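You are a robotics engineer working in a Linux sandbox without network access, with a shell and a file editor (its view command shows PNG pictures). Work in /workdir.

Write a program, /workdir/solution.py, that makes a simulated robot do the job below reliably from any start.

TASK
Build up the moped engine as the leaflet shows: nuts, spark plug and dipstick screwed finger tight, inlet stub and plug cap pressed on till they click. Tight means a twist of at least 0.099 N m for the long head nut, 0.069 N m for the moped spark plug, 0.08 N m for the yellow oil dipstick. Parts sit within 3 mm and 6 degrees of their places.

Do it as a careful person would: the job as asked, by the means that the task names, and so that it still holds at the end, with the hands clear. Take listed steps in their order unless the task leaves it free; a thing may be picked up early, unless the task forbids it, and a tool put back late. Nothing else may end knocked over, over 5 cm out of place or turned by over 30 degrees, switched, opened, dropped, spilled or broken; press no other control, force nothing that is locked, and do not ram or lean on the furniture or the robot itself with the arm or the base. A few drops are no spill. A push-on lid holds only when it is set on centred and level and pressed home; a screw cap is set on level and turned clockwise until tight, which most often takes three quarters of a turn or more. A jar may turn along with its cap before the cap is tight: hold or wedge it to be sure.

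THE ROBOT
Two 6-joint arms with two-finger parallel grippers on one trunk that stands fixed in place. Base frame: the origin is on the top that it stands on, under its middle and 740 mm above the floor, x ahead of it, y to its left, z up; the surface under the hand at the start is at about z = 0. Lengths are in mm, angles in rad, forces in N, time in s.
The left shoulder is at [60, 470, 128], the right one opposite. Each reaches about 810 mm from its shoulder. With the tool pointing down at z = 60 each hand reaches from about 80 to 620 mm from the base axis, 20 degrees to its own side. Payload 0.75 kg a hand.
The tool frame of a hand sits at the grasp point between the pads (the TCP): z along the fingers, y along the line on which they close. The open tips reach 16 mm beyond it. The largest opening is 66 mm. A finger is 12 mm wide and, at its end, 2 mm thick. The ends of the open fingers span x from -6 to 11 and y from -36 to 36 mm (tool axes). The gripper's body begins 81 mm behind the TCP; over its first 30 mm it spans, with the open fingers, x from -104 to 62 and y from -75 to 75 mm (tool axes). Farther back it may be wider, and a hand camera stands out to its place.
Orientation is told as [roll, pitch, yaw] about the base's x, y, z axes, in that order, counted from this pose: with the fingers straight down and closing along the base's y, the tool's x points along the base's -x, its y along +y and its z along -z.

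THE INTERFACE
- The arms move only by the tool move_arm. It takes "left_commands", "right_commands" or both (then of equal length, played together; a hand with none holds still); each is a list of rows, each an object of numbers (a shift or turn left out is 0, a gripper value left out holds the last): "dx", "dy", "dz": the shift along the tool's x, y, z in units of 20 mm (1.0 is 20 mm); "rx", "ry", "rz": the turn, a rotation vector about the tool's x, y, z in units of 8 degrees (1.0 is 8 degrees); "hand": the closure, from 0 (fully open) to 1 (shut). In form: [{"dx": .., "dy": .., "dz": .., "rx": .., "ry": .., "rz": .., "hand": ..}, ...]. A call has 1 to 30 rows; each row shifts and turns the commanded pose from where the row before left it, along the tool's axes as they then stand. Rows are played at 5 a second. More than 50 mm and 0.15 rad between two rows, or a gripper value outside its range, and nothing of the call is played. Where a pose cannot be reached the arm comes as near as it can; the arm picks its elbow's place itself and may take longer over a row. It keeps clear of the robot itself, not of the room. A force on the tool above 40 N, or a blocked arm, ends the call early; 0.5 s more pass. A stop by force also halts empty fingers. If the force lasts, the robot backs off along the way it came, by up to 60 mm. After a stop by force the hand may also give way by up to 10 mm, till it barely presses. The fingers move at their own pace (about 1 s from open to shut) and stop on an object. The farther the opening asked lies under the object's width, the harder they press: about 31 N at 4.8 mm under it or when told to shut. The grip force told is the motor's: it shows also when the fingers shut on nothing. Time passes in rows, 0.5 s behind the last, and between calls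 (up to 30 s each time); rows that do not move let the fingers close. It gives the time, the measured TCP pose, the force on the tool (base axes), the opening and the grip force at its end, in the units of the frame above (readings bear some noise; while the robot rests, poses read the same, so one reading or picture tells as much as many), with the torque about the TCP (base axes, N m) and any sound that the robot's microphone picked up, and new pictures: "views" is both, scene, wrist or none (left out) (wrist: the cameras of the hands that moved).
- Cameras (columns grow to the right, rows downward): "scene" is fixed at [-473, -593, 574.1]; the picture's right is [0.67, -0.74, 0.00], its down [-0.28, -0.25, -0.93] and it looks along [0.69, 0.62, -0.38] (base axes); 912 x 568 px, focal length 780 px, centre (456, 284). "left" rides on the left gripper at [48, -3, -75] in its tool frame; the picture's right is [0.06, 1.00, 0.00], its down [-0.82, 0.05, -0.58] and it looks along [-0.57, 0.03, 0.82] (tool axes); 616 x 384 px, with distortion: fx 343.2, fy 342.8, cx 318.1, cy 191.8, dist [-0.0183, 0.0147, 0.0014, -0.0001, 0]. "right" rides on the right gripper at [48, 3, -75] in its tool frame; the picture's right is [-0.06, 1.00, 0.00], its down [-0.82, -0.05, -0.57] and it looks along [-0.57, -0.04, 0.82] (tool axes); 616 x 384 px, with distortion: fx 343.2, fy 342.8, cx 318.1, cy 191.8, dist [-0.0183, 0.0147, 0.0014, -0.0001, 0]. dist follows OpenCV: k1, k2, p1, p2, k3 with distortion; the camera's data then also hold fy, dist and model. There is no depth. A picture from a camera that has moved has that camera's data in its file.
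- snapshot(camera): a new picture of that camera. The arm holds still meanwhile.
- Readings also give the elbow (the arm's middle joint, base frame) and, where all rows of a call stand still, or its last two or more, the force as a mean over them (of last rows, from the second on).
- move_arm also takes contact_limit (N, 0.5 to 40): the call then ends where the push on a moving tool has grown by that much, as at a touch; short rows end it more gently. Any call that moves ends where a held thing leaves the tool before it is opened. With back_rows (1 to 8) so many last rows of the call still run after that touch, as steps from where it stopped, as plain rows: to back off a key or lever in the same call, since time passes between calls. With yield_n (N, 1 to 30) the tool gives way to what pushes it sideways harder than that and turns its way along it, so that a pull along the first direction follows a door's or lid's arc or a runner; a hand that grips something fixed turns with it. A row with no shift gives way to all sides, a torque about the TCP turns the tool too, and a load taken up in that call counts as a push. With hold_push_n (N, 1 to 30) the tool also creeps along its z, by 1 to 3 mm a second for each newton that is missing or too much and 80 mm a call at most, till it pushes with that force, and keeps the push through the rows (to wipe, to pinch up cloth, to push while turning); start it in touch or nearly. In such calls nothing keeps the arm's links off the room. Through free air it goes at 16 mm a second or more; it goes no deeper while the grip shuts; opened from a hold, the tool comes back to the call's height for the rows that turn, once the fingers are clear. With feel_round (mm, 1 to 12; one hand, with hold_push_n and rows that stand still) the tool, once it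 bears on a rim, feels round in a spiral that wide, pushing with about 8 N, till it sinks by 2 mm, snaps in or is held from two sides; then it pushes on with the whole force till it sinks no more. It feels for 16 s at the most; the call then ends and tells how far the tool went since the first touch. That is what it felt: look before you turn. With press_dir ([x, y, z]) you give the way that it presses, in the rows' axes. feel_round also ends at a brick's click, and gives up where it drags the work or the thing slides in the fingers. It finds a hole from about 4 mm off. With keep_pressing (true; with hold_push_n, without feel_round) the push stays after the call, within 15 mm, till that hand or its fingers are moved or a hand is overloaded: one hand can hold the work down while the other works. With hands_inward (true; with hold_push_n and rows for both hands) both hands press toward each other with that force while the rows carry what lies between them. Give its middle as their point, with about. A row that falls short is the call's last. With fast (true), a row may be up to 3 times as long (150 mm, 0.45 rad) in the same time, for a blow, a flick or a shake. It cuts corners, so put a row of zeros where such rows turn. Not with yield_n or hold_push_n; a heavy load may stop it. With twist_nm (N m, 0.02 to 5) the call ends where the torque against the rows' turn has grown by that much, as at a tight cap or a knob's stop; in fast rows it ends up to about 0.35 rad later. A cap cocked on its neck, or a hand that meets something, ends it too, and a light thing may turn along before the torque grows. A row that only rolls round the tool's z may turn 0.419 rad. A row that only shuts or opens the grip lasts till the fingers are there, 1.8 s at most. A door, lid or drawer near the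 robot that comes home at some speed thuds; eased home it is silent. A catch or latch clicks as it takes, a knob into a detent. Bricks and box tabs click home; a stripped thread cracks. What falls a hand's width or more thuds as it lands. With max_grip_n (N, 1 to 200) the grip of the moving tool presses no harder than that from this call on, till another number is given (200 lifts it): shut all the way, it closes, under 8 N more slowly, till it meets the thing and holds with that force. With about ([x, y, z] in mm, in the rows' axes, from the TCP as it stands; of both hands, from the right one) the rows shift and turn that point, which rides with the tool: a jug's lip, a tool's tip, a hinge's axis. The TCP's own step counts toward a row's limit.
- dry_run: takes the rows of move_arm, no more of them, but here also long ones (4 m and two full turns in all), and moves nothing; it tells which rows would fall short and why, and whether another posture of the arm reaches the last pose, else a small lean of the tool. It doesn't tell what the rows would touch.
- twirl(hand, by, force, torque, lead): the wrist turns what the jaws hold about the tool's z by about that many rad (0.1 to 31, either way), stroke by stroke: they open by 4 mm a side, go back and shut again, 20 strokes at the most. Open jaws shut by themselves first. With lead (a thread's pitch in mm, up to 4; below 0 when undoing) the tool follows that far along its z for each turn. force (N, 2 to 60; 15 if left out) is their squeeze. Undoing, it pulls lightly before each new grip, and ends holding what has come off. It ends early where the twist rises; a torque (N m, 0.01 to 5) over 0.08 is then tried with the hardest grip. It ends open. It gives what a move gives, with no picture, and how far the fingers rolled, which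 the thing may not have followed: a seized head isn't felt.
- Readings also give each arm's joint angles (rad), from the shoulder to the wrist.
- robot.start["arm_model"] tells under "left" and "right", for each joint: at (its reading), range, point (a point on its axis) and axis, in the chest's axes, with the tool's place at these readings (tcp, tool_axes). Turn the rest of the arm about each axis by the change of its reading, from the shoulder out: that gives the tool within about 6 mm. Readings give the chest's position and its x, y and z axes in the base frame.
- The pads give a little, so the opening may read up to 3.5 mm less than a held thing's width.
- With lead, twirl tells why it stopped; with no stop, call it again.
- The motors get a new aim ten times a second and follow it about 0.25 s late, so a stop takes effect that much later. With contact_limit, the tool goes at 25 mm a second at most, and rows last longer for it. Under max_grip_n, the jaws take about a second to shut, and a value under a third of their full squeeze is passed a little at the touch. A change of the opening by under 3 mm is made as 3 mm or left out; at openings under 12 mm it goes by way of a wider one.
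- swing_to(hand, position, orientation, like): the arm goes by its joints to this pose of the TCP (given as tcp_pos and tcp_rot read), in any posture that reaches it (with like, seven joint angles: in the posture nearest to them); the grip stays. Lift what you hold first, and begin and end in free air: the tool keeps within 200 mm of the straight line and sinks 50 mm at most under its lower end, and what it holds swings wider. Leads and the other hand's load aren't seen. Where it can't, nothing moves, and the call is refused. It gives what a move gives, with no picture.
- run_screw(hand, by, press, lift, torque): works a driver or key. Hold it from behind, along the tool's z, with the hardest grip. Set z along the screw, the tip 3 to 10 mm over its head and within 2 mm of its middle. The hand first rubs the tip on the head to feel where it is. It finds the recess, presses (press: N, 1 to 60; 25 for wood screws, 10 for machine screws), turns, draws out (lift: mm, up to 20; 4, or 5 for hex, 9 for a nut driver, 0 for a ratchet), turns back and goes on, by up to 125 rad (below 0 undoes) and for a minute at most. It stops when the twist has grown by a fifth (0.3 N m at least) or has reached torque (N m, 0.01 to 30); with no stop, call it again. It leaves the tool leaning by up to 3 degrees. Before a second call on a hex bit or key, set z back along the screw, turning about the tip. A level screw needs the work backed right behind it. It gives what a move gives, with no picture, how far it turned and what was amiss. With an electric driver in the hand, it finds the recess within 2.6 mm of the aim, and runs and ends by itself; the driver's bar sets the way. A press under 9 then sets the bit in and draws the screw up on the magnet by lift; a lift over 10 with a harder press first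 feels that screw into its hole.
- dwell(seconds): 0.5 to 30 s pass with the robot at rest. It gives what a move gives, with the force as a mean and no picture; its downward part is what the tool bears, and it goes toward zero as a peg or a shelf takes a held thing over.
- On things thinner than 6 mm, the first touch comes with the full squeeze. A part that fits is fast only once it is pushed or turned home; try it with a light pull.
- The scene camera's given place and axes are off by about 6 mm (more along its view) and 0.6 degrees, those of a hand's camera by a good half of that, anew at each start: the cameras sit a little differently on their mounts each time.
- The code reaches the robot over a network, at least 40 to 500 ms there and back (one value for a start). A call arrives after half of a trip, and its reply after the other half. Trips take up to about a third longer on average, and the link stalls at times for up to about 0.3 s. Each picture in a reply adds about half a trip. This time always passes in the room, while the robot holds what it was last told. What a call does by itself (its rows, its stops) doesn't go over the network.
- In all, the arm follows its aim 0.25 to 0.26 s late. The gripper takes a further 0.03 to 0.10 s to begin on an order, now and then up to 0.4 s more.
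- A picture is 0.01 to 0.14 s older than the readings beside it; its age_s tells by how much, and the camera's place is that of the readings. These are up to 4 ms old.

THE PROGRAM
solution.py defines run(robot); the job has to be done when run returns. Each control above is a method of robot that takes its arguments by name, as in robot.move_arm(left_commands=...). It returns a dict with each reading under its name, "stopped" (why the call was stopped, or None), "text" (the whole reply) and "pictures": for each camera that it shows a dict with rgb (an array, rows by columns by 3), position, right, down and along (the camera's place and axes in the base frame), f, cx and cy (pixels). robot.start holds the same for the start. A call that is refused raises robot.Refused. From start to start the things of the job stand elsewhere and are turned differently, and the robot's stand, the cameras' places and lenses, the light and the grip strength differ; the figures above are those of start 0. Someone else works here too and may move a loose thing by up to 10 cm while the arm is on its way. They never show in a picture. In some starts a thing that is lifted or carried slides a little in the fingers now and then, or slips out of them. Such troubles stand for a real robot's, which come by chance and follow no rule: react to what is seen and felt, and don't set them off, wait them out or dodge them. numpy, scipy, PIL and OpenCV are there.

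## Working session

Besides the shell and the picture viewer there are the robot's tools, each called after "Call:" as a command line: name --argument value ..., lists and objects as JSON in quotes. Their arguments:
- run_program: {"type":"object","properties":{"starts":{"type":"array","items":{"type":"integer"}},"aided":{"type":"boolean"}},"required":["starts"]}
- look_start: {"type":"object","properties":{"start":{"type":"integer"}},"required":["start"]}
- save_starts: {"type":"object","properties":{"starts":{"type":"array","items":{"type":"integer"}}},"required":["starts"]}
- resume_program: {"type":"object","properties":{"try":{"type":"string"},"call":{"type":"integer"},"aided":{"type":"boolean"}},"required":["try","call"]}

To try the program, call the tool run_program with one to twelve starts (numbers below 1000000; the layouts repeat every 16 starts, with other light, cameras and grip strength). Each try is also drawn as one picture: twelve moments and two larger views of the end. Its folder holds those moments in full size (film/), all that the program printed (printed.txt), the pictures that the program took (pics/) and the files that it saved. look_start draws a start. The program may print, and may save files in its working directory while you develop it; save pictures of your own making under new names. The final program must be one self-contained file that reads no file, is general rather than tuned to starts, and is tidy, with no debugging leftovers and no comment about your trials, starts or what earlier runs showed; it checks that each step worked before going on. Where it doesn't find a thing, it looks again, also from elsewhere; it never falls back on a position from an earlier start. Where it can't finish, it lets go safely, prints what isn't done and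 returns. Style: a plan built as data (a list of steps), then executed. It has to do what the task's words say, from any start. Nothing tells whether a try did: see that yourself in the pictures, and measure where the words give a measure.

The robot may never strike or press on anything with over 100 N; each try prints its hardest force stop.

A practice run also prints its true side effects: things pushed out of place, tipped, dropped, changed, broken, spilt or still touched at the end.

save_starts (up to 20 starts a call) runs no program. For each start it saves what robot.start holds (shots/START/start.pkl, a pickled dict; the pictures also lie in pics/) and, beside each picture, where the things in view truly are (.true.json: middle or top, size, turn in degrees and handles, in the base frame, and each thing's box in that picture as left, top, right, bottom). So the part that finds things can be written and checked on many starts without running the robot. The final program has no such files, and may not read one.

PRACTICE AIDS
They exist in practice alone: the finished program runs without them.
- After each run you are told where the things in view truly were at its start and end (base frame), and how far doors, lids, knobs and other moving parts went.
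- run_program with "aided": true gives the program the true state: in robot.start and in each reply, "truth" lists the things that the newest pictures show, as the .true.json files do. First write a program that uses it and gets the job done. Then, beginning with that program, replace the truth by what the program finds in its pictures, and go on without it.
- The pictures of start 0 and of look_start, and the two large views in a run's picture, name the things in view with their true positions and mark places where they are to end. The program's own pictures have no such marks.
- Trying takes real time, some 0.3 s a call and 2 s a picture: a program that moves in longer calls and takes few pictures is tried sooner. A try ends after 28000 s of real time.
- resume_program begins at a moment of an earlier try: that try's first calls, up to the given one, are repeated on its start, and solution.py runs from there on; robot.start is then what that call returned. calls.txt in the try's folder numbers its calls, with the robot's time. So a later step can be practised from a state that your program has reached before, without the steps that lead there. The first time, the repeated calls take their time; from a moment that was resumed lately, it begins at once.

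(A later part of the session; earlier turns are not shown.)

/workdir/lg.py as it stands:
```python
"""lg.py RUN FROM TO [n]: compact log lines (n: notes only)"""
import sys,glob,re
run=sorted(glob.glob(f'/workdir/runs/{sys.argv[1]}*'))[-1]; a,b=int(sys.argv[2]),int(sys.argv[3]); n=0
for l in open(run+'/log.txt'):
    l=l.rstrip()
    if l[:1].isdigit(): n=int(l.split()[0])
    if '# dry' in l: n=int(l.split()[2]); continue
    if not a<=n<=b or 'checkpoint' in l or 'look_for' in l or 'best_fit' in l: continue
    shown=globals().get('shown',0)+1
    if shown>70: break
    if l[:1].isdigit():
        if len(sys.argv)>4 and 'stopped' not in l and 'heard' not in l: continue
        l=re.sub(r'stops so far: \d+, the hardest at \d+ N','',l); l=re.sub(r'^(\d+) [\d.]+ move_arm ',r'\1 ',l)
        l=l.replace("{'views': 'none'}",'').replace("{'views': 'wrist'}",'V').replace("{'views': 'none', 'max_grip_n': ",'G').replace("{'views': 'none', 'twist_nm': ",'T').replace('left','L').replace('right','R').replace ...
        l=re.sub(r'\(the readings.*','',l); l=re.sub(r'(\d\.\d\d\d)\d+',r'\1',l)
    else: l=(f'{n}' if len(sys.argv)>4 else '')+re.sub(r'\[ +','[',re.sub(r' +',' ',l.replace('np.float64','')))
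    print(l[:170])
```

Call:
run_program --starts '[8,9,10,11,12,13]' --aided true

```text
start 8: the program ran to its end; ended at 4574 s after 1877 calls; force stops 5, the hardest at 48 N; side effects: none; picture: runs/048_start8/film.png
truly, at the start (base frame, mm): green base gasket middle [232.0, 424.0, 25.0], turned -71.0 degrees; cylinder barrel middle [209.0, 246.0, 35.0], turned 122.0 degrees; copper head gasket middle [336.0, 459.0, 25.0], turned -71.0 degrees; cylinder head middle [367.0, 277.0, 18.0], turned -96.0 degrees; thick head washer middle [225.0, -152.0, 22.0], turned -90.0 degrees; thick head washer middle [225.0, -192.0, 22.0], turned -90.0 degrees; thick head washer middle [225.0, -232.0, 22.0], turned -90.0 degrees; thick head washer middle [225.0, -272.0, 22.0], turned -90.0 degrees; reed valve block middle [387.0, 41.0, 23.0], turned -62.0 degrees; long head nut middle [405.0, -15.0, 7.0], turned -118.0 degrees; long head nut middle [263.0, -234.0, 19.0], turned -100.0 degrees; long head nut middle [44.0, -222.0, 7.0], turned 144.0 degrees; long head nut middle [456.0, -385.0, 7.0], turned 36.0 degrees; black inlet stub middle [170.0, -207.0, 16.0], turned 175.0 degrees; yellow oil dipstick middle [393.0, -65.0, 14.0], turned -172.0 degrees; moped spark plug middle [381.0, -240.0, 64.0], turned -90.0 degrees
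truly, at the end (base frame, mm): cylinder barrel middle [295.0, 115.0, 137.0], turned -91.0 degrees; cylinder head middle [295.0, 105.0, 191.0], turned -90.0 degrees; thick head washer middle [232.0, 161.0, 16.0], turned -96.0 degrees; thick head washer middle [303.0, 138.0, 187.0], turned -33.0 degrees; thick head washer middle [225.0, -232.0, 22.0], turned -90.0 degrees; thick head washer middle [140.0, 46.0, 2.0], turned -162.0 degrees; reed valve block middle [295.0, 21.0, 89.0], turned -90.0 degrees; long head nut middle [138.0, -38.0, 14.0], turned -122.0 degrees; long head nut middle [263.0, -234.0, 19.0], turned -103.0 degrees; long head nut middle [44.0, -222.0, 7.0], turned 144.0 degrees; long head nut middle [456.0, -385.0, 7.0], turned 36.0 degrees; black inlet stub middle [295.0, 21.0, 112.0], turned -151.0 degrees; yellow oil dipstick middle [295.0, -41.0, 105.0], turned 57.0 degrees; moped spark plug middle [309.0, 106.0, 213.0], turned 84.0 degrees; red plug cap middle [101.0, -109.0, 26.0], turned 93.0 degrees; jet needle middle [375.0, -433.0, 44.0], turned -90.0 degrees
block@103 stub@148 dipstick@222 gasket@257 [266] Trouble: the barrel is not where it was.
barrel@300 gasket@328 head@358 <her395 [476] Trouble: the washer is not to be found.
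nodrag [502] Trouble: no hand can get at the washer.
nodrag [506] Trouble: no hand can get at the washer.
nodrag [510] Trouble: no hand can get at the washer.
nodrag [514] Trouble: no hand can get at the washer.

FAILED washer 514
<nut560 ok> <her668 [712] Trouble: the left arm was stopped in row 4 (left hand): the force on the tool passed its limit at 47 N (the readings are from after the stop); the commanded pose is now the measured one.
[726] Trouble: the left arm was stopped in row 4 (left hand): the force on the tool passed its limit at 41 N (the readings are from after the stop); the commanded pose is now the measured one.
[740] Trouble: the left arm was stopped in row 4 (left hand): the force on the tool passed its limit at 45 N (the readings are from after the stop); the commanded pose is now the measured one.
[754] Trouble: the left arm was stopped in row 4 (left hand): the force on the tool passed its limit at 48 N (the readings are from after the stop); the commanded pose is now the measured one.
[768] Trouble: the left arm was stopped in row 4 (left hand): the force on the tool passed its limit at 47 N (the readings are from after the stop); the commanded pose is now the measured one.

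FAILED washer 769
<nut795 ok> [940] Trouble: the fingers missed the washer.
<her957 nodrag [1001] Trouble: the left arm was short of its aim.
ok> <nut1043 ok> <cap1223 ok> <lug1358 [1442] Trouble: the spark plug is not to be found.
[1537] Trouble: the spark plug is not to be found.
[1631] Trouble: the spark plug is not to be found.
[1715] Trouble: the spark plug is not to be found.
[1794] Trouble: the spark plug is not to be found.
[1875] Trouble: the spark plug is not to be found.

FAILED spark plug 1875
END

start 9: the program ran to its end; ended at 3517 s after 866 calls; force stops 1, the hardest at 40 N; side effects: none; picture: runs/048_start9/film.png
truly, at the start (base frame, mm): green base gasket middle [304.0, 525.0, 25.0], turned -97.0 degrees; cylinder barrel middle [70.0, 163.0, 35.0], turned -14.0 degrees; copper head gasket middle [414.0, 512.0, 25.0], turned -97.0 degrees; cylinder head middle [324.0, 382.0, 18.0], turned -100.0 degrees; thick head washer middle [225.0, -52.0, 22.0], turned -90.0 degrees; thick head washer middle [225.0, -92.0, 22.0], turned -90.0 degrees; thick head washer middle [225.0, -132.0, 22.0], turned -90.0 degrees; thick head washer middle [225.0, -172.0, 22.0], turned -90.0 degrees; reed valve block middle [190.0, 92.0, 19.0], turned 172.0 degrees; long head nut middle [329.0, -42.0, 19.0], turned 51.0 degrees; long head nut middle [101.0, -134.0, 7.0], turned 19.0 degrees; long head nut middle [343.0, 7.0, 7.0], turned -86.0 degrees; long head nut middle [382.0, -16.0, 12.0], turned 96.0 degrees; black inlet stub middle [167.0, -62.0, 16.0], turned 127.0 degrees; yellow oil dipstick middle [464.0, -193.0, 14.0], turned 39.0 degrees; moped spark plug middle [381.0, -140.0, 64.0], turned -90.0 degrees
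truly, at the end (base frame, mm): green base gasket middle [302.0, 510.0, 49.0], turned 83.0 degrees; cylinder barrel middle [70.0, 163.0, 35.0], turned -14.0 degrees; copper head gasket middle [414.0, 513.0, 25.0], turned -97.0 degrees; cylinder head middle [324.0, 382.0, 18.0], turned -100.0 degrees; thick head washer middle [225.0, -52.0, 22.0], turned -90.0 degrees; thick head washer middle [225.0, -92.0, 22.0], turned -90.0 degrees; thick head washer middle [225.0, -132.0, 22.0], turned -90.0 degrees; thick head washer middle [225.0, -172.0, 22.0], turned -90.0 degrees; reed valve block middle [295.0, 121.0, 89.0], turned -90.0 degrees; long head nut middle [329.0, -42.0, 19.0], turned 51.0 degrees; long head nut middle [101.0, -134.0, 7.0], turned 19.0 degrees; long head nut middle [343.0, 7.0, 7.0], turned -86.0 degrees; long head nut middle [382.0, -16.0, 12.0], turned 96.0 degrees; black inlet stub middle [295.0, 121.0, 112.0], turned 114.0 degrees; yellow oil dipstick middle [295.0, 59.0, 105.0], turned -60.0 degrees; moped spark plug middle [381.0, -140.0, 64.0], turned -90.0 degrees
[45] Trouble: the fingers missed the reed block.
block@86 [115] Trouble: the inlet stub sits askew in the fingers.
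stub@182 [237] Trouble: the left arm was stopped in row 4 (left hand): the force on the tool passed its limit at 40 N (the readings are from after the stop); the commanded pose is now the measured one.
[240] Trouble: the dipstick is not fast.
dipstick@250 [267] Trouble: the fingers missed the green base gasket.
[338] Trouble: the green base gasket is not to be found.
[407] Trouble: the green base gasket is not to be found.
[479] Trouble: the green base gasket is not to be found.
[538] Trouble: the green base gasket is not to be found.
[602] Trouble: the green base gasket is not to be found.
[668] Trouble: the green base gasket is not to be found.
[734] Trouble: the green base gasket is not to be found.
[799] Trouble: the green base gasket is not to be found.
[864] Trouble: the green base gasket is not to be found.
GAVE UP the green base gasket could not be mounted

start 10: the program ran to its end; ended at 1641 s after 555 calls; force stops 0; side effects: w head gasket is still touched; picture: runs/048_start10/film.png
truly, at the start (base frame, mm): green base gasket middle [323.0, 455.0, 25.0], turned -99.0 degrees; cylinder barrel middle [125.0, 165.0, 35.0], turned 146.0 degrees; copper head gasket middle [432.0, 438.0, 25.0], turned -99.0 degrees; cylinder head middle [279.0, 267.0, 18.0], turned -110.0 degrees; thick head washer middle [225.0, -152.0, 22.0], turned -90.0 degrees; thick head washer middle [225.0, -192.0, 22.0], turned -90.0 degrees; thick head washer middle [225.0, -232.0, 22.0], turned -90.0 degrees; thick head washer middle [225.0, -272.0, 22.0], turned -90.0 degrees; reed valve block middle [455.0, -338.0, 23.0], turned -53.0 degrees; long head nut middle [147.0, -6.0, 7.0], turned 144.0 degrees; long head nut middle [303.0, -122.0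, 14.0], turned 93.0 degrees; long head nut middle [399.0, -98.0, 7.0], turned 46.0 degrees; long head nut middle [48.0, -68.0, 7.0], turned 2.0 degrees; black inlet stub middle [163.0, -85.0, 16.0], turned -145.0 degrees; yellow oil dipstick middle [326.0, -293.0, 26.0], turned 46.0 degrees; moped spark plug middle [381.0, -240.0, 64.0], turned -90.0 degrees
truly, at the end (base frame, mm): cylinder barrel middle [295.0, 115.0, 137.0], turned -90.0 degrees; copper head gasket middle [374.0, -73.0, 54.0], turned 66.0 degrees; cylinder head middle [279.0, 267.0, 18.0], turned -110.0 degrees; thick head washer middle [225.0, -152.0, 22.0], turned -90.0 degrees; thick head washer middle [225.0, -192.0, 22.0], turned -90.0 degrees; thick head washer middle [225.0, -232.0, 22.0], turned -90.0 degrees; thick head washer middle [225.0, -272.0, 22.0], turned -90.0 degrees; reed valve block middle [295.0, 21.0, 89.0], turned 90.0 degrees; long head nut middle [147.0, -6.0, 7.0], turned 144.0 degrees; long head nut middle [303.0, -122.0, 14.0], turned 92.0 degrees; long head nut middle [399.0, -98.0, 7.0], turned 45.0 degrees; long head nut middle [48.0, -68.0, 7.0], turned 2.0 degrees; black inlet stub middle [295.0, 21.0, 112.0], turned 52.0 degrees; yellow oil dipstick middle [295.0, -41.0, 105.0], turned 64.0 degrees; moped spark plug middle [381.0, -240.0, 64.0], turned -90.0 degrees; red plug cap middle [399.0, -51.0, 10.0], turned 70.0 degrees
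[51] Trouble: the reed block slipped out of the fingers.
block@100 stub@167 dipstick@239 [264] Trouble: the green base gasket does not go in.
gasket@305 barrel@339 [352] Trouble: the fingers missed the copper head gasket.
[366] Trouble: the copper head gasket slipped out of the fingers.
[456] Trouble: the copper head gasket slipped out of the fingers.
[504] Trouble: a pose is out of reach.
[512] Trouble: a pose is out of reach.
[520] Trouble: a pose is out of reach.
[527] Trouble: a pose is out of reach.
[534] Trouble: a pose is out of reach.
[541] Trouble: a pose is out of reach.
[548] Trouble: a pose is out of reach.
GAVE UP the copper head gasket could not be mounted
[555] Trouble: a pose is out of reach.

start 11: the program ran to its end; ended at 6403 s after 2407 calls; force stops 2, the hardest at 52 N; side effects: none; picture: runs/048_start11/film.png
truly, at the start (base frame, mm): green base gasket middle [293.0, 399.0, 25.0], turned -83.0 degrees; cylinder barrel middle [149.0, 62.0, 35.0], turned -174.0 degrees; copper head gasket middle [402.0, 412.0, 25.0], turned -83.0 degrees; cylinder head middle [356.0, 255.0, 18.0], turned 82.0 degrees; thick head washer middle [230.0, -148.0, 22.0], turned -88.0 degrees; thick head washer middle [231.0, -188.0, 22.0], turned -88.0 degrees; thick head washer middle [232.0, -228.0, 22.0], turned -88.0 degrees; thick head washer middle [233.0, -268.0, 22.0], turned -88.0 degrees; reed valve block middle [382.0, -75.0, 23.0], turned -173.0 degrees; long head nut middle [120.0, -124.0, 7.0], turned -134.0 degrees; long head nut middle [173.0, -37.0, 7.0], turned -1.0 degrees; long head nut middle [522.0, -351.0, 7.0], turned -65.0 degrees; long head nut middle [248.0, -375.0, 7.0], turned 134.0 degrees; black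 inlet stub middle [323.0, -235.0, 28.0], turned -139.0 degrees; yellow oil dipstick middle [476.0, -300.0, 14.0], turned -2.0 degrees; moped spark plug middle [388.0, -231.0, 64.0], turned -88.0 degrees
truly, at the end (base frame, mm): cylinder barrel middle [295.0, 115.0, 137.0], turned -90.0 degrees; cylinder head middle [295.0, 104.0, 191.0], turned 90.0 degrees; thick head washer middle [231.0, -228.0, 22.0], turned -88.0 degrees; thick head washer middle [233.0, -268.0, 22.0], turned -88.0 degrees; reed valve block middle [295.0, 21.0, 89.0], turned -90.0 degrees; long head nut middle [120.0, -124.0, 7.0], turned -134.0 degrees; long head nut middle [173.0, -37.0, 7.0], turned -1.0 degrees; long head nut middle [248.0, -375.0, 7.0], turned 134.0 degrees; black inlet stub middle [295.0, 21.0, 112.0], turned -77.0 degrees; yellow oil dipstick middle [295.0, -41.0, 105.0], turned 60.0 degrees; moped spark plug middle [109.0, -36.0, 34.0], turned -60.0 degrees; red plug cap middle [146.0, 47.0, 26.0], turned -47.0 degrees; jet needle middle [375.0, -433.0, 44.0], turned -90.0 degrees; brass float middle [302.0, -445.0, 38.0], turned -90.0 degrees; float chamber lid middle [237.0, -492.0, 32.0], turned -90.0 degrees; slide spring middle [375.0, -493.0, 35.0], turned -90.0 degrees
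block@80 stub@138 dipstick@234 gasket@268 barrel@306 gasket@333 head@358 <her392 DRAG [435] Trouble: the fingers missed the washer.
ok> <nut498 ok> <her640 [717] Trouble: the washer is not to be found.
[819] Trouble: the washer is not to be found.
[909] Trouble: the washer is not to be found.
[1006] Trouble: the washer is not to be found.
[1087] Trouble: the washer is not to be found.

FAILED washer 1124
<nut1153 ok> <her1291 [1382] Trouble: the washer is not to be found.
[1482] Trouble: the washer is not to be found.
[1566] Trouble: the washer is not to be found.
nodrag [1606] Trouble: the left arm was stopped in row 3 (left hand): the force on the tool passed its limit at 52 N (the readings are from after the stop); the commanded pose is now the measured one.
nodrag [1621] Trouble: the left arm was stopped in row 4 (left hand): the force on the tool passed its limit at 41 N (the readings are from after the stop); the commanded pose is now the measured one.

FAILED washer 1622
<nut1644 [1741] Trouble: the head nut is not to be found.
[1840] Trouble: the head nut is not to be found.
[1962] Trouble: the head nut is not to be found.
[2065] Trouble: the head nut is not to be found.
[2165] Trouble: the head nut is not to be found.

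FAILED head nut 2165
<cap2211 ok> <lug2322 ok> END

start 12: the program ran to its end; ended at 5524 s after 2127 calls; force stops 0; side effects: none; picture: runs/048_start12/film.png
truly, at the start (base frame, mm): green base gasket middle [222.0, 535.0, 25.0], turned -75.0 degrees; cylinder barrel middle [129.0, 268.0, 35.0], turned -124.0 degrees; copper head gasket middle [328.0, 562.0, 25.0], turned -75.0 degrees; cylinder head middle [305.0, 384.0, 18.0], turned -73.0 degrees; thick head washer middle [219.0, -45.0, 22.0], turned -90.0 degrees; thick head washer middle [219.0, -85.0, 22.0], turned -90.0 degrees; thick head washer middle [219.0, -125.0, 22.0], turned -90.0 degrees; thick head washer middle [219.0, -165.0, 22.0], turned -90.0 degrees; reed valve block middle [366.0, 3.0, 14.0], turned 84.0 degrees; long head nut middle [378.0, 259.0, 12.0], turned 0.0 degrees; long head nut middle [440.0, -173.0, 7.0], turned 106.0 degrees; long head nut middle [326.0, -127.0, 19.0], turned 149.0 degrees; long head nut middle [397.0, 206.0, 7.0], turned -58.0 degrees; black inlet stub middle [308.0, 11.0, 20.0], turned 100.0 degrees; yellow oil dipstick middle [134.0, -97.0, 14.0], turned -137.0 degrees; moped spark plug middle [375.0, -132.0, 64.0], turned -90.0 degrees
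truly, at the end (base frame, mm): 
block@78 stub@146 [195] Trouble: the dipstick sits askew in the fingers.
dipstick@282 gasket@313 barrel@348 gasket@375 head@406 <her421 [517] Trouble: the washer is not to be found.
[628] Trouble: the washer is not to be found.
[708] Trouble: the washer is not to be found.
[784] Trouble: the washer is not to be found.
[884] Trouble: the washer is not to be found.
[960] Trouble: the washer is not to be found.

FAILED washer 960
<nut997 ok> [1102] Trouble: the fingers missed the washer.
<her1143 [1234] Trouble: the washer is not to be found.
[1316] Trouble: the washer is not to be found.
[1409] Trouble: the washer is not to be found.
[1500] Trouble: the washer is not to be found.
[1577] Trouble: the washer is not to be found.

FAILED washer 1577
<nut1597 ok> [1738] Trouble: the washer slipped out of the fingers.
<her1768 [1853] Trouble: the washer is not to be found.
[1883] Trouble: the fingers missed the washer.
[1895] Trouble: the fingers missed the washer.
[1909] Trouble: the fingers missed the washer.

FAILED washer 1910
<nut1928 [1991] Trouble: the head nut slipped out of the fingers.
[2037] Trouble: the fingers missed the head nut.
ok> Traceback (most recent call last):
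  File "solution.py", line 2564, in run
    step=steps[_rng.integers(len(steps))]; STATE['drop']=True; REC.since=REC.n
               ~~~~~~~~~~~~~^^^^^^^^^^^^
  File "numpy/random/_generator.pyx", line 677, in numpy.random._generator.Generator.integers
  File "numpy/random/_bounded_integers.pyx", line 1334, in numpy.random._bounded_integers._rand_int64
ValueError: high <= 0

start 13: the program ran to its end; ended at 8980 s after 3237 calls; force stops 0; side effects: none; picture: runs/048_start13/film.png
truly, at the start (base frame, mm): green base gasket middle [220.0, 435.0, 25.0], turned -90.0 degrees; cylinder barrel middle [110.0, 302.0, 35.0], turned -118.0 degrees; copper head gasket middle [330.0, 436.0, 25.0], turned -90.0 degrees; cylinder head middle [258.0, 276.0, 18.0], turned 20.0 degrees; thick head washer middle [225.0, -152.0, 22.0], turned -90.0 degrees; thick head washer middle [225.0, -192.0, 22.0], turned -90.0 degrees; thick head washer middle [225.0, -232.0, 22.0], turned -90.0 degrees; thick head washer middle [225.0, -272.0, 22.0], turned -90.0 degrees; reed valve block middle [135.0, -54.0, 23.0], turned -178.0 degrees; long head nut middle [112.0, 133.0, 7.0], turned -11.0 degrees; long head nut middle [191.0, -105.0, 7.0], turned 4.0 degrees; long head nut middle [306.0, -164.0, 19.0], turned 19.0 degrees; long head nut middle [59.0, -97.0, 7.0], turned 129.0 degrees; black inlet stub middle [315.0, -102.0, 16.0], turned 131.0 degrees; yellow oil dipstick middle [212.0, -329.0, 26.0], turned 133.0 degrees; moped spark plug middle [381.0, -240.0, 64.0], turned -90.0 degrees
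truly, at the end (base frame, mm): cylinder barrel middle [295.0, 115.0, 137.0], turned -90.0 degrees; cylinder head middle [296.0, 105.0, 191.0], turned -90.0 degrees; thick head washer middle [307.0, 133.0, 187.0], turned 77.0 degrees; thick head washer middle [225.0, -232.0, 22.0], turned -90.0 degrees; reed valve block middle [295.0, 21.0, 89.0], turned -90.0 degrees; long head nut middle [291.0, 107.0, 198.0], turned -128.0 degrees; long head nut middle [191.0, -105.0, 7.0], turned 4.0 degrees; long head nut middle [295.0, 140.0, 194.0], turned 94.0 degrees; black inlet stub middle [295.0, 21.0, 112.0], turned -67.0 degrees; yellow oil dipstick middle [295.0, -41.0, 105.0], turned 57.0 degrees; moped spark plug middle [296.0, 72.0, 217.0], turned 53.0 degrees; red plug cap middle [141.0, -27.0, 26.0], turned -20.0 degrees; jet needle middle [375.0, -433.0, 44.0], turned -90.0 degrees; brass float middle [302.0, -445.0, 38.0], turned -90.0 degrees; float chamber lid middle [237.0, -492.0, 32.0], turned -90.0 degrees; slide spring middle [375.0, -493.0, 35.0], turned -90.0 degrees
t was.
[231] Trouble: the dipstick is not where it was.
dipstick@298 gasket@331 barrel@367 [387] Trouble: the copper head gasket does not go in.
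[422] Trouble: the copper head gasket does not go in.
[456] Trouble: the copper head gasket does not go in.
gasket@500 head@532 <her569 [659] Trouble: the washer is not to be found.
[714] Trouble: the left arm was short of its aim.
[746] Trouble: the fingers missed the washer.
[842] Trouble: the washer is not to be found.
[929] Trouble: the washer is not to be found.
[1012] Trouble: the washer is not to be found.

FAILED washer 1012
<nut1065 [1159] Trouble: the head nut is not to be found.
[1252] Trouble: the head nut is not to be found.
[1344] Trouble: the head nut is not to be found.
[1441] Trouble: the head nut is not to be found.
[1542] Trouble: the head nut is not to be found.
[1654] Trouble: the head nut is not to be found.

FAILED head nut 1654
<her1691 nodrag [1721] Trouble: no hand can get at the washer.
nodrag [1727] Trouble: no hand can get at the washer.
nodrag [1733] Trouble: no hand can get at the washer.
nodrag [1739] Trouble: no hand can get at the washer.
nodrag [1745] Trouble: no hand can get at the washer.

FAILED washer 1745
<nut1820 [1926] Trouble: the head nut is not to be found.
[2003] Trouble: the head nut is not where it was.
[2020] Trouble: the head nut slipped out of the fingers.
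[2127] Trouble: the head nut is not to be found.
[2223] Trouble: the head nut is not to be found.
[2322] Trouble: the head nut is not to be found.

FAILED head nut 2322
<her2357 nodrag [2385] Trouble: no hand can get at the washer.
nodrag [2389] Trouble: no hand can get at the washer.
nodrag [2393] Trouble: no hand can get at the washer.
nodrag [2397] Trouble: no hand can get at the washer.
nodrag [2401] Trouble: no hand can get at the washer.

FAILED washer 2401
[2425] Trouble: the head nut is not where it was.
<nut2483 nodrag [2510] Trouble: no hand can get at the head nut.
nodrag [2514] Trouble: no hand can get at the head nut.
nodrag [2518] Trouble: no hand can get at the head nut.
nodrag [2522] Trouble: no hand can get at the head nut.

FAILED head nut 2522
<cap2562 ok> <lug2707 [2795] Trouble: the spark plug is not to be found.
[2888] Trouble: the spark plug is not to be found.
[2975] Trouble: the spark plug is not to be found.
[3054] Trouble: the spark plug is not to be found.
[3151] Trouble: the spark plug is not to be found.
[3235] Trouble: the spark plug is not to be found.

FAILED spark plug 3235
END
```

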